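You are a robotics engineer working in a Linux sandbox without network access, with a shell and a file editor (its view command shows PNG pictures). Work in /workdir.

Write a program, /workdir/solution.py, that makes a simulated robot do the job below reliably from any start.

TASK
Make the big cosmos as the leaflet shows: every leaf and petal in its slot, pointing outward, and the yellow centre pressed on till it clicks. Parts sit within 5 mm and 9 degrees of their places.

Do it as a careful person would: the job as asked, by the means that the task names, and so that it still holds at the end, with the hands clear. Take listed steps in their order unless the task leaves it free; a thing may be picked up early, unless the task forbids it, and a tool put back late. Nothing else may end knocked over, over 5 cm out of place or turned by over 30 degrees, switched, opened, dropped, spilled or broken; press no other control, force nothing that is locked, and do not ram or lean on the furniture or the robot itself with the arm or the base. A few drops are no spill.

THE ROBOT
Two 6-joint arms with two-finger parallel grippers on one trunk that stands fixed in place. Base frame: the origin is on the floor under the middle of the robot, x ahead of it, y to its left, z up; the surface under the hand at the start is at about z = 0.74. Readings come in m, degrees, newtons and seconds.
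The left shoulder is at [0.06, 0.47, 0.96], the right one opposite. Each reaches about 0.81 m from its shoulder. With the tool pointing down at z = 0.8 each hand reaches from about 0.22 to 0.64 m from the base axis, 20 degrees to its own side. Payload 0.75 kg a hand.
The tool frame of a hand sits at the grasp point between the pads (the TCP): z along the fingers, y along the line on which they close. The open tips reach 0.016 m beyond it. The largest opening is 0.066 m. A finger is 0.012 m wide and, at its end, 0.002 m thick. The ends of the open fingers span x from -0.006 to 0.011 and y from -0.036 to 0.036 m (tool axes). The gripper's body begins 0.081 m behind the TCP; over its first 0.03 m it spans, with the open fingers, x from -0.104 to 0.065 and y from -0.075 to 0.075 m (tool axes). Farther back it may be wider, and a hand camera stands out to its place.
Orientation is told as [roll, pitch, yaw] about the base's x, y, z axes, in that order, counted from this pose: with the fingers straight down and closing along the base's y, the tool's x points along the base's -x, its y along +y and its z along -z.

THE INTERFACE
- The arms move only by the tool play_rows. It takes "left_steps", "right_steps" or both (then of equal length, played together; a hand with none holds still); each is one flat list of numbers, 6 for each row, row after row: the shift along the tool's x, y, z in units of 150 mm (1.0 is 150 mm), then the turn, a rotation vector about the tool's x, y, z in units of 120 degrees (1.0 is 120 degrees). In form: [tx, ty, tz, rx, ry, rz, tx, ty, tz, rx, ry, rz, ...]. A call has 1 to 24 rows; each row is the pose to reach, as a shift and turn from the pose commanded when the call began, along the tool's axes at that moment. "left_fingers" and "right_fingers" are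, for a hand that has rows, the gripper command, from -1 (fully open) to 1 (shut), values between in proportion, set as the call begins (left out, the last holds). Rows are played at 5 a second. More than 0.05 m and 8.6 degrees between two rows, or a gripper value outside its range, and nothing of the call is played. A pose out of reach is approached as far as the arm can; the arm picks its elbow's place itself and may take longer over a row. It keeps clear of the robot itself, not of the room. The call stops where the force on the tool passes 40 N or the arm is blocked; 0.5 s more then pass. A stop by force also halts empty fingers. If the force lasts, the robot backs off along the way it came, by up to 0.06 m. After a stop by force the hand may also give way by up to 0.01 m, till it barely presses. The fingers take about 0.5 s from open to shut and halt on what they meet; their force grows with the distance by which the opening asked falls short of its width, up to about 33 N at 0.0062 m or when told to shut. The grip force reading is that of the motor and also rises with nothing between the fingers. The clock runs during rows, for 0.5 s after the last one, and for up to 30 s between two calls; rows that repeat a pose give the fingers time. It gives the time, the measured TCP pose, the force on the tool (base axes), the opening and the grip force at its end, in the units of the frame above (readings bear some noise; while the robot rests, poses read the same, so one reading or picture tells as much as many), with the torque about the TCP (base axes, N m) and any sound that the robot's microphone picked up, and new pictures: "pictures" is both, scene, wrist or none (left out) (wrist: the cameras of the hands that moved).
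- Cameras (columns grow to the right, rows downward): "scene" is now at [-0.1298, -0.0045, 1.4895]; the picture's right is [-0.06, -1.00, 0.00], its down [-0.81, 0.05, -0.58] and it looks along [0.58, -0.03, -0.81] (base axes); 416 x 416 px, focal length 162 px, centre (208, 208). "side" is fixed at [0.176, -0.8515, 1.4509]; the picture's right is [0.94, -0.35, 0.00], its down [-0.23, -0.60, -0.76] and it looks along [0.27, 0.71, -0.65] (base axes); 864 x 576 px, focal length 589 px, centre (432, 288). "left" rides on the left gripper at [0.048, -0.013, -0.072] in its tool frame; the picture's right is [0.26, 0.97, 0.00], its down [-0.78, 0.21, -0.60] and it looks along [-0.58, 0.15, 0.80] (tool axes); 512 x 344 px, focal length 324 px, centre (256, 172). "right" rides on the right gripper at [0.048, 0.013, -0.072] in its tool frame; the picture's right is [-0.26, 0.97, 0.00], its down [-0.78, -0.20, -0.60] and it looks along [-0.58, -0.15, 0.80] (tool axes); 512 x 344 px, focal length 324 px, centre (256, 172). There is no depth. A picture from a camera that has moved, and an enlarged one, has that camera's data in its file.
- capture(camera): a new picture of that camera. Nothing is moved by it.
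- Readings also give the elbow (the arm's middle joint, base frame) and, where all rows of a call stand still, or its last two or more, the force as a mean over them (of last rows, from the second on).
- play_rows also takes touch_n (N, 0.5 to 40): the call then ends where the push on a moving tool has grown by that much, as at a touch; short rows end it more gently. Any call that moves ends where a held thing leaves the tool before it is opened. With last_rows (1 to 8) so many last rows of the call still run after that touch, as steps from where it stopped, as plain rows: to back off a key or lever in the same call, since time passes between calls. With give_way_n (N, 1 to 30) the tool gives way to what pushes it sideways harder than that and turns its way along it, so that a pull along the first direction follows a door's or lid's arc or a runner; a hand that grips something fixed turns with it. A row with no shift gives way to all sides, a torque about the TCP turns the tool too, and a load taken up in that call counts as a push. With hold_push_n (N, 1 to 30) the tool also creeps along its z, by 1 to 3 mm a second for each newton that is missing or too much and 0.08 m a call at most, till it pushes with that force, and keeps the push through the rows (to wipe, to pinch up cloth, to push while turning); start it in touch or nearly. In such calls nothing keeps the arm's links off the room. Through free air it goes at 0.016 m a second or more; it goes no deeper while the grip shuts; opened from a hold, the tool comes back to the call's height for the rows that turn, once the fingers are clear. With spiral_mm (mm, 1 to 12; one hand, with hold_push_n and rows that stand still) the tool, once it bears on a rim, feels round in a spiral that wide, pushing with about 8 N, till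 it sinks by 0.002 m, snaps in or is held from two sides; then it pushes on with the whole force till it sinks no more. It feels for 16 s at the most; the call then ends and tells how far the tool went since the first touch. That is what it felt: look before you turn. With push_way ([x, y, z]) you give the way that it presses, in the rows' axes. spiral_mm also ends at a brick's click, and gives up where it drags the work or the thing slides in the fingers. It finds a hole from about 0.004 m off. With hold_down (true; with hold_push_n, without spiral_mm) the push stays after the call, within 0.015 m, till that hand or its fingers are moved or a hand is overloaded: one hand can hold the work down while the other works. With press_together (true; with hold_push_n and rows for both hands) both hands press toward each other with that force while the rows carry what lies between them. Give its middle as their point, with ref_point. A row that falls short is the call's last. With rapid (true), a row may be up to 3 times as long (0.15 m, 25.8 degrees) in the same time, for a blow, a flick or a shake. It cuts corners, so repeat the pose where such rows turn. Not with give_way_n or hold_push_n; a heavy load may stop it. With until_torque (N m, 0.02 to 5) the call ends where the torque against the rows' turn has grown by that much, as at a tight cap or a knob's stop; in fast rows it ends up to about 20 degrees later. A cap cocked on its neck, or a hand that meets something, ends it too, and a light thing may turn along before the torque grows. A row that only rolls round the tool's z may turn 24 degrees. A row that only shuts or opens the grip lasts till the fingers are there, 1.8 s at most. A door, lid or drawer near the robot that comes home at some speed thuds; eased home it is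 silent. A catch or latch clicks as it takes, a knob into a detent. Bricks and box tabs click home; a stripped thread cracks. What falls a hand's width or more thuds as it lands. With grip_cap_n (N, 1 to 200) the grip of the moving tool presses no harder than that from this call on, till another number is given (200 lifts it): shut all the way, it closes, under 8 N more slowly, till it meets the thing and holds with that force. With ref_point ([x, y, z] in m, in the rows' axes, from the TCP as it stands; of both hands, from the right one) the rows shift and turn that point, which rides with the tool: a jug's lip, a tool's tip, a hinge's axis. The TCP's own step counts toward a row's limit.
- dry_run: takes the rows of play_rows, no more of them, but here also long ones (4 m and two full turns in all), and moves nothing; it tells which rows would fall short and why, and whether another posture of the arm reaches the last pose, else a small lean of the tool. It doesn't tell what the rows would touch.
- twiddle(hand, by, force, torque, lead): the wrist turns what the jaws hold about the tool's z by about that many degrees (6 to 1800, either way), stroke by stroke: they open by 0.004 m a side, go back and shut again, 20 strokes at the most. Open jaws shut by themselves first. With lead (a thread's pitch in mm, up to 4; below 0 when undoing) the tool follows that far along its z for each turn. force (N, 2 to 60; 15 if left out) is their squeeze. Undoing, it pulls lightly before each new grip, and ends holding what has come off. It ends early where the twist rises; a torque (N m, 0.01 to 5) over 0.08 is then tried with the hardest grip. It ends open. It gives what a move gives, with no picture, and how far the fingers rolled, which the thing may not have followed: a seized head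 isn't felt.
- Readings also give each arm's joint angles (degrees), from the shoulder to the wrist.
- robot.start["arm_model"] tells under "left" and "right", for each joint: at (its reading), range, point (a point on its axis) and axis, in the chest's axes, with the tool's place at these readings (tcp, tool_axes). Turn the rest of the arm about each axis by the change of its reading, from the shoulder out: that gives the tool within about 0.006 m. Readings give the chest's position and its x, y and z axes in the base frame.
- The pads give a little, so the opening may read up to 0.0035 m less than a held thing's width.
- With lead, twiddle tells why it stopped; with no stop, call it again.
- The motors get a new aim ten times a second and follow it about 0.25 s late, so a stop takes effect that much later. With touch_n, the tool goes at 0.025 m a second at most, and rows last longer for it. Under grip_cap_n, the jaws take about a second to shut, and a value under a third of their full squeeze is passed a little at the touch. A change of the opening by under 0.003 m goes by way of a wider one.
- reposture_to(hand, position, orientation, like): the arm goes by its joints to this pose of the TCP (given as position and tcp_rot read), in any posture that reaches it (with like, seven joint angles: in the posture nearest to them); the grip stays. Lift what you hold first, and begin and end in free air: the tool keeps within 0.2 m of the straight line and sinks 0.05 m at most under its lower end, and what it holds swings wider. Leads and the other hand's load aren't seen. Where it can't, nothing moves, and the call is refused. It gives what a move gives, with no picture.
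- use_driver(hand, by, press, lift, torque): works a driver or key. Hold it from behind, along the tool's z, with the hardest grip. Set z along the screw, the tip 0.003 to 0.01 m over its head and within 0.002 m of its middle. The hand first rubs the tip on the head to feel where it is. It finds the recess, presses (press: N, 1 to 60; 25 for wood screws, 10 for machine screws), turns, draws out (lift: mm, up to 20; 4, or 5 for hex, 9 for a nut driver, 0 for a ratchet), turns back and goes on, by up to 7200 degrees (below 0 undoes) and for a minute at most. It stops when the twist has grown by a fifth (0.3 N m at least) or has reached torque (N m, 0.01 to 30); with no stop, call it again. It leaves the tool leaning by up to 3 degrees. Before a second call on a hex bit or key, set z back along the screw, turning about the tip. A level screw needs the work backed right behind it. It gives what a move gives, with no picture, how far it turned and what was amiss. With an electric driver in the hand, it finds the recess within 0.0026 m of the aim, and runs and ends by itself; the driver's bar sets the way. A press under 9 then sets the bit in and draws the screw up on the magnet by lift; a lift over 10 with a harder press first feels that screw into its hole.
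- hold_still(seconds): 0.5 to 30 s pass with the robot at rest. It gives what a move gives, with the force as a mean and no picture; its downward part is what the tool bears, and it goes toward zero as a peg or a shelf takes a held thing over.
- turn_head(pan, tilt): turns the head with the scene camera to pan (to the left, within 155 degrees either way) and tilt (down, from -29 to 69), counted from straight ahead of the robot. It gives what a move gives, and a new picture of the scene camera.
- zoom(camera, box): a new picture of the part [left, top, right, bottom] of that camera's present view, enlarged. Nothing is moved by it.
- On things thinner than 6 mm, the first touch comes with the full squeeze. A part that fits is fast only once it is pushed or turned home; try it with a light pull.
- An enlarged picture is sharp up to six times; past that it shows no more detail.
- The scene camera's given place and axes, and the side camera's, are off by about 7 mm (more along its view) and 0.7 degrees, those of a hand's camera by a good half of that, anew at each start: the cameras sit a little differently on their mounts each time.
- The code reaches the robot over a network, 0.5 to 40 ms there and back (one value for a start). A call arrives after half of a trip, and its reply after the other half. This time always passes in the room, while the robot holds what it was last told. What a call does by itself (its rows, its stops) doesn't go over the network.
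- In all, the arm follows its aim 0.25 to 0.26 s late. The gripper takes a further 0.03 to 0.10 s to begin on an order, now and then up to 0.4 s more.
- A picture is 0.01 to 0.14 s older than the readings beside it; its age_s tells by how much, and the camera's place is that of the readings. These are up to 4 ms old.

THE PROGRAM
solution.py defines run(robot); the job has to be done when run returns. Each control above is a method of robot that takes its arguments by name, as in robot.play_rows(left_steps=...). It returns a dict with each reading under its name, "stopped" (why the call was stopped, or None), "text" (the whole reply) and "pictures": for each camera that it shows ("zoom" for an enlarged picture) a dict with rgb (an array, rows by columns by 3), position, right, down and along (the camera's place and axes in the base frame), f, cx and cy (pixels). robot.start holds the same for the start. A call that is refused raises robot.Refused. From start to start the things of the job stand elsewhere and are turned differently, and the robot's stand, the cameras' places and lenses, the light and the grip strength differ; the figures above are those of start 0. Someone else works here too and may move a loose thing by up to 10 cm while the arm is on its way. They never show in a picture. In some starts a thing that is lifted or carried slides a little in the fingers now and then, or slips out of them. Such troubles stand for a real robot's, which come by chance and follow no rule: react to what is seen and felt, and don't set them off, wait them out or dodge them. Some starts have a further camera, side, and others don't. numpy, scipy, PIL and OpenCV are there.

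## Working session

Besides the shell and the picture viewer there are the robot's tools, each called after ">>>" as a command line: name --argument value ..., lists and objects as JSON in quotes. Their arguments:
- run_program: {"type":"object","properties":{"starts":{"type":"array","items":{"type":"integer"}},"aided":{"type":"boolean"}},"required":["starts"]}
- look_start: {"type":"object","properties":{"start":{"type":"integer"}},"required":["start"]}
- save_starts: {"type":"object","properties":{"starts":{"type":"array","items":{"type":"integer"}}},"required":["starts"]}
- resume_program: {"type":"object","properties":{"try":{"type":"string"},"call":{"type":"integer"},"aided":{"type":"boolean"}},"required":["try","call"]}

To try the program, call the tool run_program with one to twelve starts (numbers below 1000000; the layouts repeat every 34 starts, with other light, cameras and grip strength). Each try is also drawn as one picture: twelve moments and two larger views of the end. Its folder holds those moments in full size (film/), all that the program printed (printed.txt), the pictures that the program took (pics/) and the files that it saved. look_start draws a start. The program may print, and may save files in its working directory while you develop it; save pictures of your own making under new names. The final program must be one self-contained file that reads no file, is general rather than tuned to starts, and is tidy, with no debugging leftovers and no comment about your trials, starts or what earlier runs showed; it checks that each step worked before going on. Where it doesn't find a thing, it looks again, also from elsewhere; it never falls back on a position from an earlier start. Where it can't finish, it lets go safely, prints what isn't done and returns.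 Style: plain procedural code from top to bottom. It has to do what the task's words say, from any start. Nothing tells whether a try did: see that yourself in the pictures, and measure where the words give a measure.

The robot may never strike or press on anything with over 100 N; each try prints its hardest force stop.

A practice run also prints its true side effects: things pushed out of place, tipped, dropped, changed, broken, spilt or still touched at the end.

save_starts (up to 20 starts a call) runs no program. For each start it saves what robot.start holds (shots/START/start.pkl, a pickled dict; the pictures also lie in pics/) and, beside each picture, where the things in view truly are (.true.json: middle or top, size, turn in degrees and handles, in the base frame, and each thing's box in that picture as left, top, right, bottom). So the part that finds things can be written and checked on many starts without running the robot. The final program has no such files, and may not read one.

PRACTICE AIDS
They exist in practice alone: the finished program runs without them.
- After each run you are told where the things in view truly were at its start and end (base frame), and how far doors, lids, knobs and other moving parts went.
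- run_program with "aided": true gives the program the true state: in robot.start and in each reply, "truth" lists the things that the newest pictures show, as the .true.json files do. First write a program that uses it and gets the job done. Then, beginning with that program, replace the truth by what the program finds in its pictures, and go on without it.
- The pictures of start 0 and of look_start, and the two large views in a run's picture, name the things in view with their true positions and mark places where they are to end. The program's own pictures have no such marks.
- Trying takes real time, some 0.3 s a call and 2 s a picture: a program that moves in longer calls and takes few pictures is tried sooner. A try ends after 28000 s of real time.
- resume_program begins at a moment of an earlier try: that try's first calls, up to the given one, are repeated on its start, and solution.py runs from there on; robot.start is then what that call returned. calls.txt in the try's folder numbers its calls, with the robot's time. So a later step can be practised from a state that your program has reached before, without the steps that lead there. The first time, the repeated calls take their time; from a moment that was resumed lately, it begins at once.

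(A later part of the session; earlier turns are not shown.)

View /workdir/tmp/a.png

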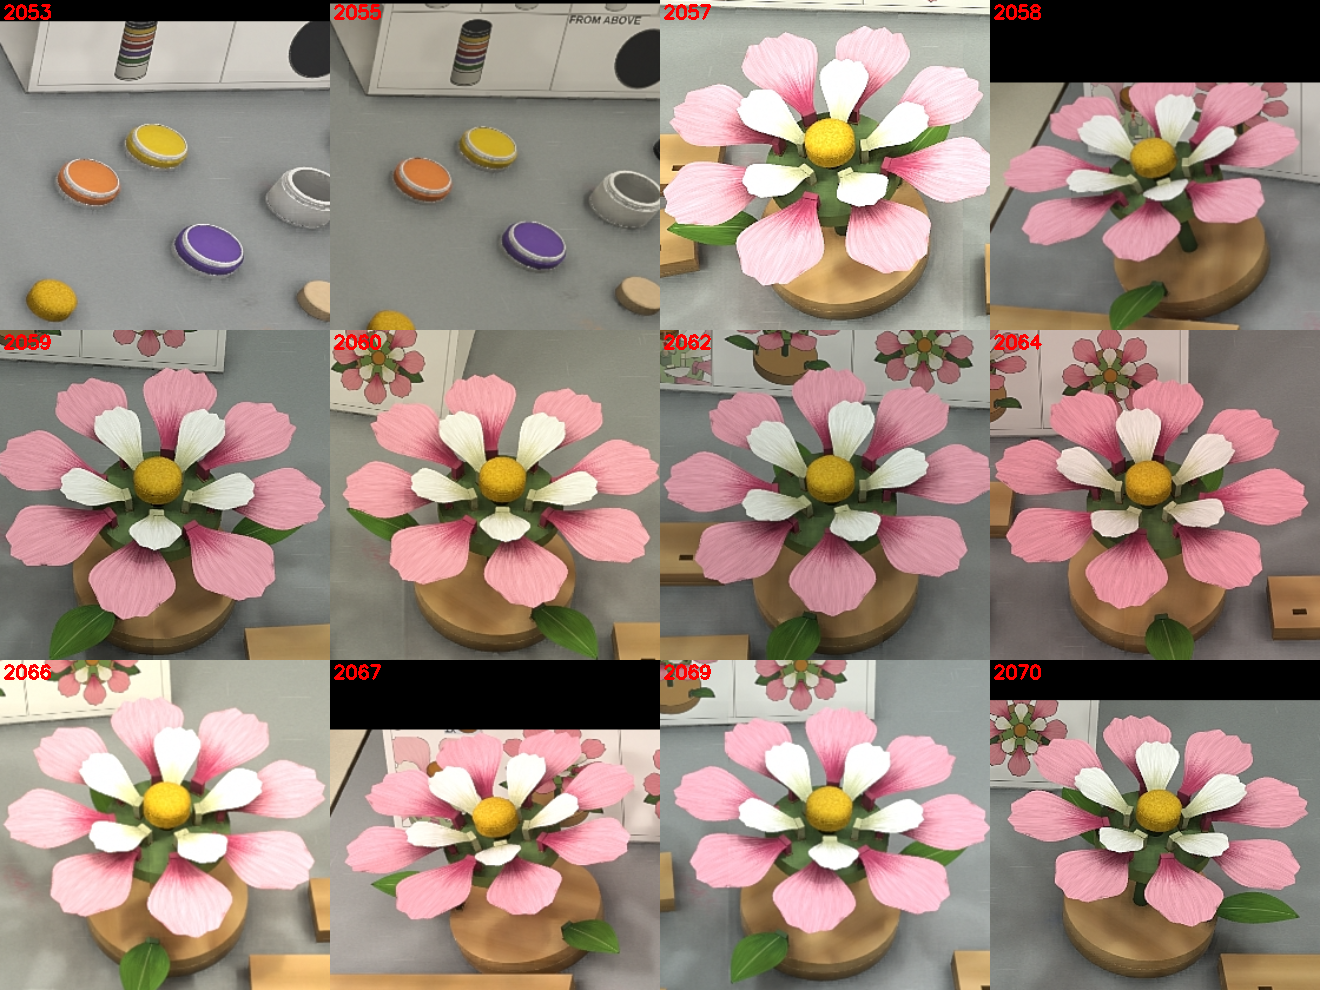

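```bash
cd /workdir; cat src/g_act.py
```

```text
# ---------------------------------------------------------------- looking with a hand's camera

OPEN, EMPTY = 0.066, 0.001
GAIN = 0.5


def use(job, arm):
    """Get the other arm out of this one's way."""
    for other in job.arms:
        if other is not arm:
            park(other)


def height_near(job, point):
    """How high the hand must pass within its own length of the point."""
    return ground_of(job, job.stand).fine[(norm(CELLS - point[:2]) < 0.2) & (CELLS[..., 0] > BEAM_X)].max() + 0.03


def see_part(arm, view, part):
    """Find a part anew near where it is thought to be. Gives its pose as this arm reckons."""
    def rating(found):
        step = gap(part.pose @ pivot, found[0] @ pivot)
        return found[1] - 5 * norm(step[:2]) - 0.1 * min(norm(step[3:]), 0.5)

    kind, pivot, view = part.kind, shift(*MIDDLE[part.kind]), Record(**{**vars(view), "T": nudged(view.T, -arm.offset)})
    T, fit = polish(lambda poses: part_score(view, kind, poses @ inv(pivot)), part.pose @ pivot,
                    spread_of((7, 7, 2), 0 if kind == "centre" else 3), 9, 250)
    T, met = fit_part([view], kind, T @ inv(pivot), spread_of(2, 3), (2.5, 1.5, 0.8))
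    found = [(T, 0.7 * fit + 0.3 * met), *find_parts(view, kind, 2, place_of(part), 0.04)]
    found = [(T, score) for T, score in found if score > 0.45]
    if not found:
        raise Trouble(f"the {kind} part is not where it was seen")
    T = fit_any_way_up(view, kind, max(found, key=rating)[0])
    return nudged(shift(*T[:3, 3] - part.pose[:3, 3]) @ part.pose if kind == "centre" else T, arm.offset)


def follow_part(arm, earlier, kind, T, mm, degrees):
    """The pose of a part that is near the pose T. An earlier view from elsewhere helps to tell its tilt."""
    def score(poses):
        return part_score(view, kind, poses @ inv(pivot)) + 0.5 * part_score(earlier, kind, poses @ inv(pivot))

    def fit(start):
        found, met = fit_part([view], kind, start, spread_of(mm, degrees), (4, 3, 2, 1.2, 0.8, 0.6), T[2, 2] < 0.985)
        return found, met, met + 0.5 * score(found[None] @ pivot)[0]

    view, pivot = look(arm), shift(*MIDDLE[kind])
    turns = (0,) if kind == "centre" else (0.5, 2, 3) if mm > 4 else (0.5,)
    starts = [polish(score, T @ pivot, spread_of(mm, k * degrees), 10, 250)[0] @ inv(pivot) for k in turns]
    fits = [fit(start) for start in (T, *starts)]
    if max(met for _, met, _ in fits) < 0.8:
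        steps = mm * box(*[np.linspace(-3, 3, 13)] * 3)
        scores = part_score(view, kind, nudged(T, steps)) - 5 * norm(steps)
        fits += [fit(nudged(T, step)) for step in steps[np.argsort(-scores)[:8]]]
    T, met, _ = max(fits, key=lambda fit: fit[2])
    if met < 0.45:
        raise Trouble(f"the {kind} part was lost from sight")
    return T


def see_held(arm, views, loosely=False, with_tab=True):
    """Mend the pose of the held part from these views. Gives the share of its edges that were met."""
    def score(steps):
        return part_score(views[0], kind, pad @ steps @ inv(pad) @ T)

    def fit(step, freedom, reaches=(4, 3, 2, 1.2, 0.8, 0.5, 0.4)):
        found, met = fit_part(views, kind, pad @ step @ inv(pad) @ T, freedom * play_room, reaches, with_tab)
        return found, met, met - min(0.01 * norm(gap(T @ HEAD, found @ HEAD) / spread_of(1, 2)), 0.15)

    kind, tool = arm.kind, views[0].tool
    T, pad = tool @ arm.held, tool @ shift(*PAD) @ shift(0, 0, -0.005)
    play_room = spread_of(1, 2) if kind in ("leaf", "centre") else spread_of((1, 0.3, 1), (0.6, 2, 0.6))
    swung = turn("y", np.arange(-40, 41, 4) * DEG * (kind != "centre"))
    fits = [fit(swung[10], 1, (2, 1.2, 0.8, 0.5, 0.4))]
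    if loosely or fits[0][1] < (0.75 if with_tab or kind == "leaf" else 0.5):
        near = [polish(score, step, 2.5 * play_room, 8, 250)[0] for step in (swung[10], swung[score(swung).argmax()])]
        fits += [fit(step, 2.5) for step in (*near, *swung[8:13:2])]
    if with_tab and max(met for _, met, _ in fits) < 0.6:
        fits += [fit(polish(score, step, spread_of(5, 12 * (kind != "centre")), 10, 400)[0], 3) for step in swung[::4]]
    T, arm.met, _ = max(fits, key=lambda fit: fit[2])
    arm.held = inv(tool) @ T
    return arm.met


def see_stand(job, arm, views, loosely=False):
    """Mend the stand's pose as this arm reckons it. Any lean that it shows tells what the wrist's joints are off."""
    tool, fresh, stand = views[0].tool, arm.stand is None, stand_for(job, arm)
    if arm.kind:
        views = [hide(view, pieces_at(arm.kind, tool @ arm.held), int(view.f / 130)) for view in views]
    fits = [] if loosely else [fit_stand(views, stand, job.filled, spread_of(2, 0.4), (3, 2, 1.2, 0.8, 0.5))]
    if loosely or fits[0][1] < 0.42:
        fits += [fit_stand(views, start, job.filled, spread_of(5, 3 if loosely else 1), (5, 4, 3, 2, 1.2, 0.8, 0.5))
                 for start in (stand, *(track_stand(views[0], stand, job.filled, mm)[0] for mm in (4, 9)))]
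    stand, met = max(fits, key=lambda fit: fit[1])
    surprise = norm(gap(nudged(job.stand, arm.offset), stand) / spread_of(45 if arm.tuned else 70, 14))
    if met < (0.42 if loosely else 0.25) or surprise > 1:
        raise Trouble("the stand is not where it was seen")
    q = joints_for(arm, told(arm))
    axes = np.array([gap(tool_for(arm, q), tool_for(arm, q + step))[3:] / 1e-4 for step in 1e-4 * np.eye(6)[3:]])
    error = gap(stand, job.stand)[3:] * [0, 0, fresh * (0.5 if arm.tuned else 1)] + np.cross(stand[:3, 2], UP)
    change = np.linalg.solve(axes @ axes.T + 0.02 * np.eye(3), axes @ error)
    arm.twist = np.clip(arm.twist + np.r_[0, 0, 0, change], -7 * DEG, 7 * DEG)
    arm.stand = reading(arm) @ inv(tool) @ stand
    if not arm.tuned:
        arm.tuned, arm.offset = True, gap(job.stand, arm.stand)[:3]
    return met


def stand_for(job, arm):
    return nudged(job.stand, arm.offset) if arm.stand is None else arm.stand


def visit_stand(job, arm, like):
    """Have a look at the stand with an empty hand."""
    travel(arm, nudged(viewing_pose(job, arm, job.stand[:3, 3], like, 0.18), arm.offset), opening=OPEN)
    see_stand(job, arm, [look(arm)], loosely=True)


# ---------------------------------------------------------------- taking and setting down

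def close_in(arm, T):
    """Bring the tool the last millimetres to T, as near as it gets."""
    glide(arm, drawn_back(T, 0.005), GAIN)
    for _ in range(3):
        if (missing := glide(arm, T, GAIN)) < 1.5 * MM:
            break
    if missing > 4 * MM:
        raise Trouble(f"something is in the {arm.name} hand's way")


def squared(held, G):
    """How a part lies in the hand once the pads have centred it and turned it square for the grip G."""
    across = held[:3, :3] @ G[:3, 1]
    held = nudged(shift(*PAD), np.r_[0, 0, 0, np.cross(across, [0, 1, 0])]) @ shift(*-PAD) @ held
    return nudged(held, [0, -carry(held @ G, PAD[None])[0, 1], 0])


def lies_otherwise(job, part, T):
    """Whether a close look shows a part turned too far for the chosen grip. If so, its pose is mended."""
    if norm(gap(part.pose, T)[3:]) < 14 * DEG:
        return False
    if part.score < SEEN_CLOSELY:
        job.failed.pop()
    part.pose, part.score = nudged(T, place_of(part) - middle_of(part.kind, T)), SEEN_CLOSELY
    return True


def rack_came_along(view, T):
    """Whether a part that was lifted from the pose T has left no dark slot behind, though its place is in sight."""
    def light(points):
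        return sample(view.light, project(view, carry(mouths, points))).mean(1)

    mouth, hole = T @ shift(0, 0, DEPTH), box((-1.5, 1.5), (-4, 0, 4), (0,))
    mouths = nudged(mouth, box(range(-8, 9), range(-8, 9), (0,)))
    around = np.min([light(box((-7,), (-4, 0, 4), (0,))), *(light(box((-2, 2), (y,), (0,))) for y in (-10, 10))], 0)
    return in_sight(view, carry(mouth, hole)).all() and max(around - light(hole)) < 0.28


def take(job, pick):
    """Look at a part and pick it up, unless it turns out to lie otherwise than the grip was chosen for."""
    arm, part, kind = pick.arm, pick.part, pick.part.kind
    use(job, arm)
    if not arm.tuned and norm((job.stand[:3, 3] - arm.shoulder)[:2]) < 0.68:
        visit_stand(job, arm, reading(arm))
    job.failed.append(pick)
    view_from = viewing_pose(job, arm, place_of(part), part.pose @ pick.pose, 0.2)
    travel(arm, nudged(view_from, arm.offset), opening=OPEN)
    first = hide(look(arm), stand_pieces(nudged(job.stand, arm.offset), job.filled), 4)
    T = see_part(arm, first, part)
    if lies_otherwise(job, part, T):
        return
    travel(arm, drawn_back(T @ pick.pose, 0.035), height_near(job, place_of(part)))
    for _ in range(3):
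        before, T = T, follow_part(arm, first, kind, T, 6, 3)
        if lies_otherwise(job, part, T):
            return
        if norm((T - before)[:3] @ pick.pose @ np.r_[PAD, 1]) < 0.007:
            break
        glide(arm, drawn_back(T @ pick.pose, 0.03), GAIN)
    glide(arm, drawn_back(T @ pick.pose, 0.016), GAIN, opening=max(pick.opening, 0.04))
    T = follow_part(arm, first, kind, T, 3, 2)
    arm.offset += 0.5 * (np.clip(middle_of(kind, T) - place_of(part), -0.04, 0.04) - arm.offset)
    glide(arm, drawn_back(T @ pick.pose, 0.01), GAIN, opening=pick.opening)
    close_in(arm, T @ pick.pose)
    held = squared(inv(reading(arm)) @ T, GRIPS[kind].poses[pick.grip])
    if grip(arm, 0) < EMPTY:
        raise Trouble(f"the fingers missed the {kind} part")
    arm.kind, arm.held = kind, held
    job.parts = [other for other in job.parts if other is not part]
    gripped = reading(arm)
    glide(arm, raised(gripped, 0.045), stride=0.012)
    view = look(arm)
    met = see_held(arm, [view], loosely=True)
    if in_rack(part) and opening_of(arm) > EMPTY and rack_came_along(hide(view, pieces_at(kind, view.tool @ held)), T):
        glide(arm, gripped, stride=0.006, touch_n=20)
        let_go(arm, pick.opening, 0.03)
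        raise Trouble(f"the {kind} part is jammed in its rack")
    if met < 0.4 or opening_of(arm) < EMPTY:
        raise Trouble(f"the {kind} part is not in the hand as it should be")
    job.failed = [other for other in job.failed if not same_part(other.part, part)]


def well_held(arm):
    """Whether the part lies in the fingers so that it can go into its slot."""
    low, high = {"leaf": (0.0365, 0.0415), "centre": (0.035, 0.0395)}.get(arm.kind, (0.009, 0.0123))
    return low < opening_of(arm) < high and arm.met > 0.5 and fit_to_insert(arm.kind, inv(arm.held))


def let_go(arm, opening, distance):
    arm.kind = None
    grip(arm, opening)
    glide(arm, drawn_back(reading(arm), distance), stride=0.02)


def set_down(job, arm):
    """Lay the held part on a free spot, and ease the fingers off it so that it doesn't keel over."""
    for _ in range(3):
        held, (release, spot, risk) = arm.held, choose_spot(job, arm)
        travel(arm, nudged(release, arm.offset + 0.04 * UP) @ inv(held))
        if see_held(arm, [look(arm)]) < 0.5:
            arm.held = held
        if opening_of(arm) < EMPTY:
            raise Trouble(f"the {arm.kind} part has left the hand")
        if norm(gap(held, arm.held)[3:]) < 7 * DEG:
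            break
    T, unsure = nudged(release, arm.offset) @ inv(arm.held), risk > 0.4 or arm.met < 0.5
    glide(arm, raised(T, 0.008), GAIN, 0.005, touch_n=20)
    if not arm.reply["stopped"]:
        glide(arm, raised(T, 0 if unsure else -0.004), stride=0.003, touch_n=20)
    unsure = unsure or (reading(arm) - T)[2, 3] > 0.01
    relax(arm)
    job.parts.append(Record(kind=arm.kind, pose=spot, score=0.9))
    job.stale, job.left_at, arm.kind = job.stale or unsure, spot[:2, 3], None
    grip(arm, opening_of(arm) + 0.004)
    let_go(arm, OPEN if unsure else min(opening_of(arm) + 0.016, OPEN), 0.045)


def slide_stand(job):
    """Take the stand by its boss, ease its weight and slide it to the goal."""
    goal, job.goal, job.stale = job.goal, None, True
    choice = stand_grips(job, goal)
    if choice is None:
        raise Trouble("the stand can't be slid there")
    arm, G = choice
    use(job, arm)
    visit_stand(job, arm, job.stand @ G)
    travel(arm, drawn_back(arm.stand @ G, 0.04), TABLE + STAND_H + 0.05, opening=0.028)
    see_stand(job, arm, [look(arm)], loosely=True)
    glide(arm, drawn_back(arm.stand @ G, 0.018), GAIN)
    close_in(arm, arm.stand @ G)
    if abs(grip(arm, 0) - 2 * BOSS_R) > 0.003:
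        raise Trouble("the fingers missed the stand's boss")
    path = nudged(slide_path(job, goal), gap(job.stand, arm.stand)) @ G
    for other in job.arms:
        other.stand = None
    glide(arm, raised(path[0], 0.02), stride=0.005)
    rows = [within_reach(arm, raised(T, 0.02)) for A, B in zip(path, path[1:]) for T in line(A, B, 0.01)]
    drive(arm, joints_for(arm, np.array(rows)))
    glide(arm, path[-1], stride=0.004)
    relax(arm)
    job.stand = goal
    let_go(arm, 0.028, 0.04)


# ---------------------------------------------------------------- putting a part into its slot

FIRST_LOOK = {"leaf": (LEAF_LOOK, 0, 0.125), "large": (-0.055, 0, 0.05), "small": (-0.042, 0, 0.06)}
AIM = {"leaf": (1.6 * MM, -0.2 * MM), "large": (-1.1 * MM, 0.2 * MM), "small": (-1.9 * MM, 0.2 * MM)}
NUDGES = np.array([(0, 0), (0, 0), (-1.3, 0), (1.5, 0), (0, 1.5), (0, -1.5), (-2.6, 0), (2.8, 0)]) * MM
LEAF_NUDGES = NUDGES[[0, 5, 3, 4, 2, 1, 7, 6]]


def holding(arm, slot, x, y, z):
    """The tool pose that holds the part square to the slot, at that place from its mouth."""
    return arm.stand @ slot @ shift(x, y, z) @ inv(arm.held)


def tab_at(arm, slot):
    return (inv(arm.stand @ slot) @ reading(arm) @ arm.held)[:3, 3]


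def see_both(job, arm, loosely=False, zoom_on=None):
    """Look at the held part and the stand; closely too, if a point is given."""
    views = [look(arm)] + ([] if zoom_on is None else [look(arm, zoom_on, 0.03)])
    in_front = [carry(arm.stand, piece) for piece in (BOSS, PEG)] if arm.kind == "small" and not loosely else []
    held_views = [hide(view, in_front, int(view.f / 200)) for view in views[:1 if arm.kind == "leaf" else 2]]
    if see_held(arm, held_views) < 0.35 or opening_of(arm) < EMPTY:
        raise Trouble(f"the {arm.kind} part has left the hand")
    see_stand(job, arm, views, loosely)


def beside_peg(arm, stand, slot, side, height):
    """The tool pose that holds the centre to one side of the peg, which it would hide from above."""
    T = stand @ slot @ shift(0, 0, height) @ inv(arm.held)
    return nudged(T, (0.038 * side * T[:3, 1] + 0.3 * (height - 0.02) * T[:3, 0]) * [1, 1, 0])


def see_from_both_sides(job, arm, slot):
    """Find the peg. Errors of the two looks cancel."""
    stands = []
    for side in (1, -1):
        glide(arm, beside_peg(arm, arm.stand, slot, side, 0.025), GAIN)
        see_both(job, arm)
        stands.append(arm.stand)
    arm.stand = nudged(stands[0], gap(*stands) / 2)


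def push_in(arm, slot, nudge):
    """Lower the tab into the slot till it bears on something. Tells whether it went home."""
    held = arm.held
    sink_onto(arm, held[:3, 3], (arm.stand @ slot @ shift(*nudge))[:3, 3], 0.005)
    for depth, least in ((None, -0.009), (0.008, 0.002), (0.013, 0.006), (DEPTH + 0.006, DEPTH - 0.004)):
        if depth:
            glide(arm, holding(arm, slot, *nudge, -depth), stride=0.003)
        if arm.kind == "leaf" and depth != 0.013 or depth == DEPTH + 0.006:
            see_held(arm, [look(arm)], with_tab=False)
        swung = norm(gap(held, arm.held)[3:])
        if -tab_at(arm, slot)[2] < least or swung > (14 if depth else 2.3) * DEG:
            return False
    return True


def feed_in(job, arm, index, slot):
    """Take aim and try till the tab goes into the slot. Tells whether it did."""
    kind, mouth, aim = arm.kind, (arm.stand @ slot)[:3, 3], AIM[arm.kind]
    if kind != "leaf":
        glide(arm, holding(arm, slot, 0, 0, 0.042), GAIN)
    for nudge in np.roll(LEAF_NUDGES if kind == "leaf" else NUDGES, 1 - job.misses[kind][index], 0):
        if kind == "leaf":
            glide(arm, holding(arm, slot, LEAF_LOOK, 0, 0.012), GAIN)
            see_both(job, arm, zoom_on=mouth)
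        glide(arm, holding(arm, slot, 0, 0, 0.018), GAIN)
        glide(arm, holding(arm, slot, 0, 0, 0.009), GAIN)
        see_both(job, arm, zoom_on=None if kind == "leaf" else mouth + [0, 0, 0.012])
        if not well_held(arm):
            break
        for _ in range(3):
            if norm(tab_at(arm, slot) - [0, 0, 0.009]) > 0.005:
                glide(arm, holding(arm, slot, 0, 0, 0.009), GAIN)
        if push_in(arm, slot, aim + nudge):
            return True
        tab, eye = tab_at(arm, slot), (inv(arm.stand @ slot) @ reading(arm) @ arm.mount)[:3, 3]
        if kind != "leaf" and abs(tab[2]) < 0.007:  # resting on the disc, it shows the error along the line of sight
            aim = tab[2] * eye[:2] / max(eye[2], norm(eye[:2])) - [0.5 * MM, 0]
        glide(arm, raised(reading(arm), 0.014 - tab[2]), stride=0.008)
        if not fit_to_insert(kind, inv(arm.held)):
            break
        job.misses[kind][index] += 1
    return False


def press_on(job, arm, slot):
    """Set the centre on its peg and press till it clicks. Tells whether it did."""
    for nudge in NUDGES:
        see_from_both_sides(job, arm, slot)
        if not well_held(arm):
            break
        for height in (0.016, 0.008):
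            glide(arm, holding(arm, slot, 0, 0, height), GAIN)
        arm.heard = ""
        sink_onto(arm, arm.held[:3, 3], (arm.stand @ slot @ shift(*nudge, -0.002))[:3, 3], 0.005)
        for depth, least in ((0.008, -0.002), (0.012, 0.002), (0.017, 0.003), (0.023, 0.004), (0.03, 0.004)):
            glide(arm, holding(arm, slot, *nudge, -depth), stride=0.003)
            if "snap" in arm.heard:
                return True
            if -tab_at(arm, slot)[2] < least:
                break
        glide(arm, raised(reading(arm), 0.023 - tab_at(arm, slot)[2]), stride=0.008)
    return False


def insert(job, arm, index, spin):
    """Put the held part into its place, let go, and see that it sits."""
    kind, slot = arm.kind, SLOTS[arm.kind][index] @ spin
    job.misses[kind][index], job.may_slide, stand = job.misses[kind][index] + 1, True, stand_for(job, arm)
    travel(arm, beside_peg(arm, stand, slot, 1, 0.05) if kind == "centre"
           else stand @ slot @ shift(*FIRST_LOOK[kind]) @ inv(arm.held))
    see_both(job, arm, loosely=True)
    if not well_held(arm) or not (press_on(job, arm, slot) if kind == "centre" else feed_in(job, arm, index, slot)):
        if kind == "leaf":  # out from under the disc first
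            outward = (arm.stand @ slot)[:3, 0] * (LEAF_LOOK - tab_at(arm, slot)[0])
            glide(arm, nudged(reading(arm), outward + 0.006 * UP))
        glide(arm, raised(reading(arm), 0.03))
        return set_down(job, arm)
    for _ in range(3):
        relax(arm)
        width, job.filled[kind][index] = opening_of(arm), True
        let_go(arm, width + 0.009, 0.04)
        if kind == "centre" or (proud := stands_proud(job, arm, kind, index)) < 3 * MM:
            job.dead_ends, job.in_vain, job.stale = [], 0, job.stale or job.filled[kind].all()
            return
        glide(arm, drawn_back(holding(arm, slot, 0, 0, proud - DEPTH), 0.02), GAIN, opening=width + 0.012)
        close_in(arm, holding(arm, slot, 0, 0, proud - DEPTH))
        grip(arm, 0)
        glide(arm, holding(arm, slot, 0, 0, -DEPTH - 0.008), stride=0.003)
    raise Trouble(f"the {kind} part does not go all the way in")


def stands_proud(job, arm, kind, index):
    """How far a part that was let go stands out of its slot."""
    grip(arm, OPEN)
    view = look(arm)
    see_stand(job, arm, [view])
    seat = view.tool @ inv(reading(arm)) @ arm.stand @ SEATS[kind][index]
    starts = seat @ shift(0, 0, np.array([0, 4, 8, 11]) * MM) @ turn("y", np.array([3, 4, 6, 10]) * DEG)
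    fits = [fit_part([view], kind, start, spread_of((1, 1, 2), (2, 3, 2)), (2.5, 2, 1.2, 0.8, 0.6), False)
            for start in starts]
    T, met = max(fits, key=lambda fit: fit[1] - 5 * norm((fit[0] - seat)[:3, 3]))
    error = gap(np.eye(4), inv(seat) @ T)
    if met < 0.35 or norm(error[:2]) > 0.006:
        job.filled[kind][index] = False
        raise Trouble(f"the {kind} part is not in its slot")
    return error[2]
```

```bash
cd /workdir; cat src/h_run.py src/e_world.py
```

```text
# ---------------------------------------------------------------- the job

MOST_STEPS, MOST_TROUBLES, MOST_DEAD_ENDS = 300, 40, 7


def survey(job):
    for arm in job.arms:
        park(arm)
    before = job.stand
    take_stock(job, scene_view(job))
    job.stale = False
    if before is None or norm(gap(before, job.stand) * [1, 1, 1, 0.1, 0.1, 0.1]) > 0.025:
        job.goal, job.may_slide = None, True
        for arm in job.arms:
            arm.stand = None


def glance(job, kind, point):
    """What a hand's camera finds of this kind round a point, from a side picked at random."""
    arm = job.arms[int(point[1] < 0)]
    use(job, arm)
    like = shift(*point) @ turn("z", RANDOM.uniform(-2, 2) - arm.side * 0.5) @ DOWN
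    travel(arm, nudged(viewing_pose(job, arm, point, like, 0.25), arm.offset), opening=OPEN)
    view = look(arm)
    view = hide(Record(**{**vars(view), "T": nudged(view.T, -arm.offset)}), stand_pieces(job.stand, job.filled), 6)
    return [Record(kind=kind, pose=settled(job, kind, fit_any_way_up(view, kind, T), view.T[:3, 3]),
                   score=score - 0.2 * (1 - in_sight(view, carry(T, BODY[kind])).mean()))
            for T, score in find_parts(view, kind, 2) if at_cells(bulk(job.cells), middle_of(kind, T)) < 0.6]


def search(job, kind):
    """Look again for a part that is missing or seems beyond reach: from the head, then with the hands."""
    survey(job)
    if one_within_grasp(job, kind):
        return
    hints = sorted([part for part in job.hints + job.parts if part.kind == kind], key=lambda part: -part.score)
    places = [*carry(shift(*job.stand[:3, 3]), rings((90, -115), count=4)),
              *box((380, 560), range(-500, 501, 200), (TABLE / MM,))]
    points = [*map(place_of, hints), np.r_[job.left_at, TABLE],
              *sorted(places, key=lambda place: norm(place[:2] - job.left_at))]
    best = None
    while points and (best is None or belief(job, best) < SURE):
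        point = points.pop(0)
        for part in glance(job, kind, point):
            if belief(job, part) > (0.5 if best is None else belief(job, best)):
                best, points = part, [place_of(part)] + points
    if best is None:
        job.dead_ends.append(job.stand)
        job.goal = choose_goal(job, True)
        raise Trouble(f"a {kind} part is nowhere to be seen")
    best.score, job.stale = SEEN_CLOSELY, True
    job.parts = [part for part in job.parts if part.kind != kind] + best_parts(job, kind, [best] + job.parts)
    if not one_within_grasp(job, kind):
        job.dead_ends.append(job.stand)
        raise Trouble(f"a {kind} part lies beyond reach")


def recover(job):
    """After any trouble: forget what is not truly held, get the hands clear, and look at everything anew."""
    job.shaken, job.stale = False, True
    for pick in job.failed:
        pick.part.score = min(pick.part.score, SURE)
    for arm in job.arms:
        if arm.kind and opening_of(arm) < EMPTY:
            arm.kind, job.left_at = None, told(arm)[:2, 3]
        if not arm.parked:
            if not arm.kind and arm.reply[arm.name + "_grip_force"] > 5:
                grip(arm, min(opening_of(arm) + 0.015, OPEN))
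            play(arm, line(arm.aim, drawn_back(arm.aim, 0.035), 0.02))


def attempt(job, action, *arguments):
    """Do something that may go wrong: a step, a call that is refused, or a fit that breaks down."""
    try:
        action(*arguments)
    except (Trouble, ValueError, job.robot.Refused) as trouble:
        print(trouble)
        job.shaken, job.troubles = True, job.troubles + 1


def carry_on(job):
    """Bring what is known up to date, and take the next step if one is left."""
    if job.shaken:
        recover(job)
    if job.stale:
        survey(job)
    job.over = phase_of(job) is None or len(job.dead_ends) > MOST_DEAD_ENDS
    if not job.over:
        step(job)


def step(job):
    """Put in or set down the part in hand; else take the next one, or slide the stand to where that can be done."""
    kind, arm = phase_of(job), next((arm for arm in job.arms if arm.kind), None)
    if arm:
        use(job, arm)
        seat = choose_seat(job, arm) if arm.kind == kind and job.goal is None and well_held(arm) else None
        return insert(job, arm, *seat) if seat else set_down(job, arm)
    if job.goal is None and not one_within_grasp(job, kind):
        return search(job, kind)
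    pick = next_pick(job)
    return take(job, pick) if pick else slide_stand(job)


def finish(job):
    """Leave the hands empty and clear, and tell what isn't done."""
    for arm in job.arms:
        if job.shaken:
            attempt(job, recover, job)
        if arm.kind:
            attempt(job, set_down, job, arm)
        attempt(job, park, arm)
    for kind, filled in job.filled.items():
        if missing := (~filled | job.lost.get(kind, False)).sum():
            print(f"not done: {missing} of {len(filled)} {kind} parts are not in place")


def run(robot):
    job = Record(
        robot=robot, arms=[make_arm(robot, name) for name in ("left", "right")],
        tilt=50, boxes=None, backdrop=np.nan,  # the head's view, and how it looks where no part lies
        cells=None, fixed=None,  # the map of the table, and its heights
        stand=None, goal=None, may_slide=True, dead_ends=[],  # the stand, where to slide it, and where not to
        parts=[], hints=[], left_at=np.array([0.45, 0]),  # the loose parts, doubtful sightings, where to search first
        failed=[], in_vain=0, lost={},  # picks that failed or led nowhere, and slots that have lost their part
        filled={kind: np.zeros(len(slots), bool) for kind, slots in SLOTS.items()},
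        misses={kind: np.zeros(len(slots), int) for kind, slots in SLOTS.items()},
        stale=True, shaken=False, troubles=0, over=False)
    for _ in range(MOST_STEPS):
        attempt(job, carry_on, job)
        if job.over or job.troubles > MOST_TROUBLES:
            break
    finish(job)


# ---------------------------------------------------------------- a map of the table

CELL, CORNER = 4 * MM, np.array([0.1, -0.92])
CELLS = CORNER + CELL * np.moveaxis(np.mgrid[:220, :460], 0, -1)
BARE, RACK, OTHER, VOID = range(4)
BEAM_X, BEAM_H = 0.16, 0.18  # the robot's own beam that carries its arms


def at_cells(image, points):
    index = np.clip(np.rint((points[..., :2] - CORNER) / CELL).astype(int), 0, np.array(image.shape) - 1)
    return image[index[..., 0], index[..., 1]]


def piled(heights, pieces):
    """The map of heights with these convex pieces added."""
    layer = np.zeros_like(heights)
    for piece in sorted(pieces, key=lambda piece: piece[:, 2].max()):
        corners = np.rint((piece[:, 1::-1] - CORNER[::-1]) / CELL).astype("i4")
        cv2.fillConvexPoly(layer, cv2.convexHull(corners), float(piece[:, 2].max()))
    return np.maximum(heights, layer)


def widened(heights, cells):
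    return cv2.dilate(heights, cv2.getStructuringElement(cv2.MORPH_ELLIPSE, (2 * cells + 1,) * 2))


def bulk(cells):
    """For each cell, the share of its surroundings that is neither bare table nor rack."""
    return ndimage.uniform_filter((cells > RACK).astype("f4"), 25)


def label_cells(view, before):
    """What stands on each cell, the job's things aside. Hidden cells stay as before, or are like their neighbours."""
    def from_above(image, z, outside):
        return sample(image.astype("f4"), project(view, np.dstack([CELLS, z + 0 * CELLS[..., 0]])), outside) > 0.5

    table = np.maximum(colour(view, "grey") * (1 - colour(view, "small")), colour(view, "cream"))
    labels = np.argmax([table, colour(view, "wood"), 0.4 + 0 * table], 0)
    nearest = ndimage.distance_transform_edt(view.clear < 0.5, (4, 1), return_distances=False, return_indices=True)
    labels = labels[tuple(nearest)]
    other = from_above(ndimage.uniform_filter((labels == OTHER).astype("f4"), 11) > 0.55, TABLE, 1)
    blobs = ndimage.label(ndimage.binary_dilation(other, iterations=2))[0]
    other |= ndimage.binary_closing(other & (blobs == blobs[-1, 0]) & (CELLS[..., 0] > 0.55), np.ones((25, 25)))
    cells = np.where(from_above(labels == RACK, TABLE, 0) & from_above(labels == RACK, TABLE + RACK_H, 0), RACK, BARE)
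    cells[other] = OTHER
    begun = np.cumsum(from_above((labels == BARE) & (view.light > -0.6), TABLE, 0), 0) > 1
    cells[np.arange(len(cells))[:, None] < ndimage.median_filter(begun.argmax(0), 75) - 1] = VOID
    if before is not None:
        seen = from_above(view.clear, TABLE, 1) & from_above(view.clear, TABLE + RACK_H, 1)
        cells = np.where(np.where(before == OTHER, bulk(before) > np.where(seen, 0.6, 0.3), ~seen), before, cells)
    return cells


def heights_of(cells):
    """Racks have a known height. Other things may rise like a leaning sign, as high as their shadow allows."""
    row = np.arange(len(cells))[:, None]
    front = row - np.maximum.accumulate(np.where(cells == OTHER, 0, row))
    back = np.minimum.accumulate(np.where(cells == OTHER, 999, row)[::-1])[::-1] - row
    other = np.minimum(0.01 + CELL * np.minimum(1.9 * front, 1.2 * back), 0.22)
    beam = CELLS[..., 0] < BEAM_X
    return (TABLE + np.select([beam, cells == RACK, cells == OTHER], [BEAM_H, RACK_H, other])).astype("f4")


# ---------------------------------------------------------------- taking stock

SURE, SEEN_CLOSELY = 0.68, 1.1  # scores of a part: beyond doubt, and as a hand's camera has shown it


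def scene_view(job):
    """The work area from the head, stitched from four enlarged pictures."""
    if job.boxes is None:
        lens = make_view(job.robot.turn_head(pan=0, tilt=job.tilt)["pictures"]["scene"], 0)
        top, bottom = project(lens, np.array([[0.9, 0, TABLE], [0.24, 0, TABLE]]))[:, 1].astype(int).tolist()
        middle = lens.light.shape[1] // 2
        size = min(bottom - top, middle // 2)
        job.boxes = [[middle + k * size, bottom - size, middle + (k + 1) * size, bottom] for k in range(-2, 2)]
    tiles = [job.robot.zoom(camera="scene", box=part)["pictures"]["zoom"] for part in job.boxes]
    strips = [tile["rgb"].astype("f4") + 1 for tile in tiles]
    gains = np.cumprod([1] + [np.median(a[:, -2:] / b[:, :2]) for a, b in zip(strips, strips[1:])])
    rgb = np.hstack([strip * gain / gains[2] for strip, gain in zip(strips, gains)])
    return make_view({**tiles[0], "rgb": rgb}, tint_of(np.hstack(strips[1:3])[:, strips[0].shape[1] // 2:]))


def stand_pieces(stand, filled):
    return [carry(stand, piece) for piece in (STEM, DISC)] + seated_pieces(stand, filled)


def middle_of(kind, T):
    return carry(T, MIDDLE[kind][None])[..., 0, :]


def place_of(part):
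    return middle_of(part.kind, part.pose)


def same_part(a, b):
    return a.kind == b.kind and norm(place_of(a) - place_of(b)) < 0.024


def belief(job, part):
    """A part's score, less something for each time that it could not be taken."""
    return part.score - 0.06 * sum(same_part(pick.part, part) for pick in job.failed)


def sure_parts(job, kind):
    return [part for part in job.parts if part.kind == kind and part.score > SURE]


def wanted(job, kind):
    """How many parts of this kind should still lie about."""
    return int((~job.filled[kind]).sum()) - sum(arm.kind == kind for arm in job.arms)


def tones(view):
    return np.dstack([view.red, view.blue, view.light / 3])


def without_backdrop(view, backdrop):
    """The view with no part's colour where it shows just what it did when no part was there."""
    same = cv2.erode((abs(tones(view) - backdrop).max(2) < 0.06).astype("f4"), np.ones((3, 3)))
    colours = {name: colour(view, name) * (1 - same) for name in (*SLOTS, *STALK.values())}
    return Record(**{**vars(view), "colours": {**view.colours, **colours}, "masked": {}})


def check_slots(job, view, stand):
    """Note the parts that plainly no longer show in their slots. Only the topmost can be put in again."""
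    for k, kind in enumerate(ORDER[:-1]):
        later = {other: filled & (other in ORDER[k + 1:]) for other, filled in job.filled.items()}
        bare = hide(view, (stand_pieces if kind == "leaf" else seated_pieces)(stand, later))
        seats = stand @ SEATS[kind] @ SLUMP
        shown = np.max([share(bare, name, seats, INSIDE[kind]) for name in ORDER[k:]], 0)
        job.lost[kind] = (shown < 0.2) & (in_sight(bare, carry(seats, INSIDE[kind])).mean(1) > 0.4) & job.filled[kind]
        if not any(filled.any() for filled in later.values()):
            job.filled[kind] &= ~job.lost[kind]


def take_stock(job, view):
    """Find the stand, the loose parts and all else in a view of the whole work area."""
    stand, score = find_stand(view, job.filled)
    if job.stand is not None:
        still, still_score = track_stand(view, job.stand, job.filled, 4)
        stand, score = (still, still_score) if still_score > score - 0.05 else (stand, score)
    if score < 0.5:
        job.boxes, job.tilt, job.backdrop = None, RANDOM.uniform(42, 58), np.nan
        raise Trouble("the stand is not in sight")
    stand = fit_stand([view], stand, job.filled, spread_of(4, 1.5), (2, 1.2, 0.8))[0]
    job.stand = shift(*cast(view, project(view, stand[None, :3, 3]), TABLE + STAND_H)[0]) @ turn("z", heading(stand))
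    check_slots(job, view, stand)
    view, parts, job.hints = hide(view, stand_pieces(stand, job.filled), 3), [], []
    fresh = without_backdrop(view, job.backdrop)
    for kind in SLOTS:
        found = [Record(kind=kind, pose=T, score=score) for T, score in find_parts(fresh, kind, wanted(job, kind) + 2)]
        known = [part for part in job.parts if part.kind == kind and (
                 part.score >= SEEN_CLOSELY or in_sight(view, carry(part.pose, INSIDE[kind])).mean() < 0.6)]
        for part in found:
            part.score = belief(job, part)
        parts += best_parts(job, kind, found + known)
        job.hints += [part for part in found + known if 0.4 < part.score <= SURE]
    view = hide(view, [carry(stand, BASE)] + [piece for p in parts for piece in pieces_at(p.kind, p.pose)], 4)
    if sum(part.score > SURE for part in parts) == sum(wanted(job, kind) for kind in SLOTS):
        job.backdrop = np.where(np.isnan(job.backdrop) & (view.clear[..., None] > 0.5), tones(view), job.backdrop)
    job.parts, job.cells = parts, label_cells(view, job.cells)
    job.fixed = heights_of(job.cells)
    for part in parts:
        part.pose = settled(job, part.kind, part.pose, view.T[:3, 3])


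def settled(job, kind, T, eye):
    """The pose T slid along the line of sight till the part rests on the table or a rack, or stands in a slot."""
    ray = (T[:3, 3] - eye) / (T[2, 3] - eye[2])
    in_slot = nudged(T, ray * (TABLE + RACK_H - DEPTH - T[2, 3]))
    if kind != "centre" and T[2, 2] > np.cos(12 * DEG) and at_cells(job.cells, in_slot[:3, 3]) == RACK:
        return in_slot
    poses = nudged(T, np.outer(np.arange(-40, 41) * MM, ray))
    points = carry(poses, BODY[kind])
    floor = TABLE + RACK_H * at_cells(ndimage.binary_erosion(job.cells == RACK, iterations=2), points)
    return poses[((points[..., 2] - floor).min(1) > 0).argmax()]


def best_parts(job, kind, candidates):
    """The likeliest of these, without doubles."""
    chosen = []
    for part in sorted(candidates, key=lambda part: -part.score):
        if part.kind == kind and part.score > 0.4 and not any(same_part(other, part) for other in chosen):
            chosen.append(part)
    return chosen[:wanted(job, kind)]
```

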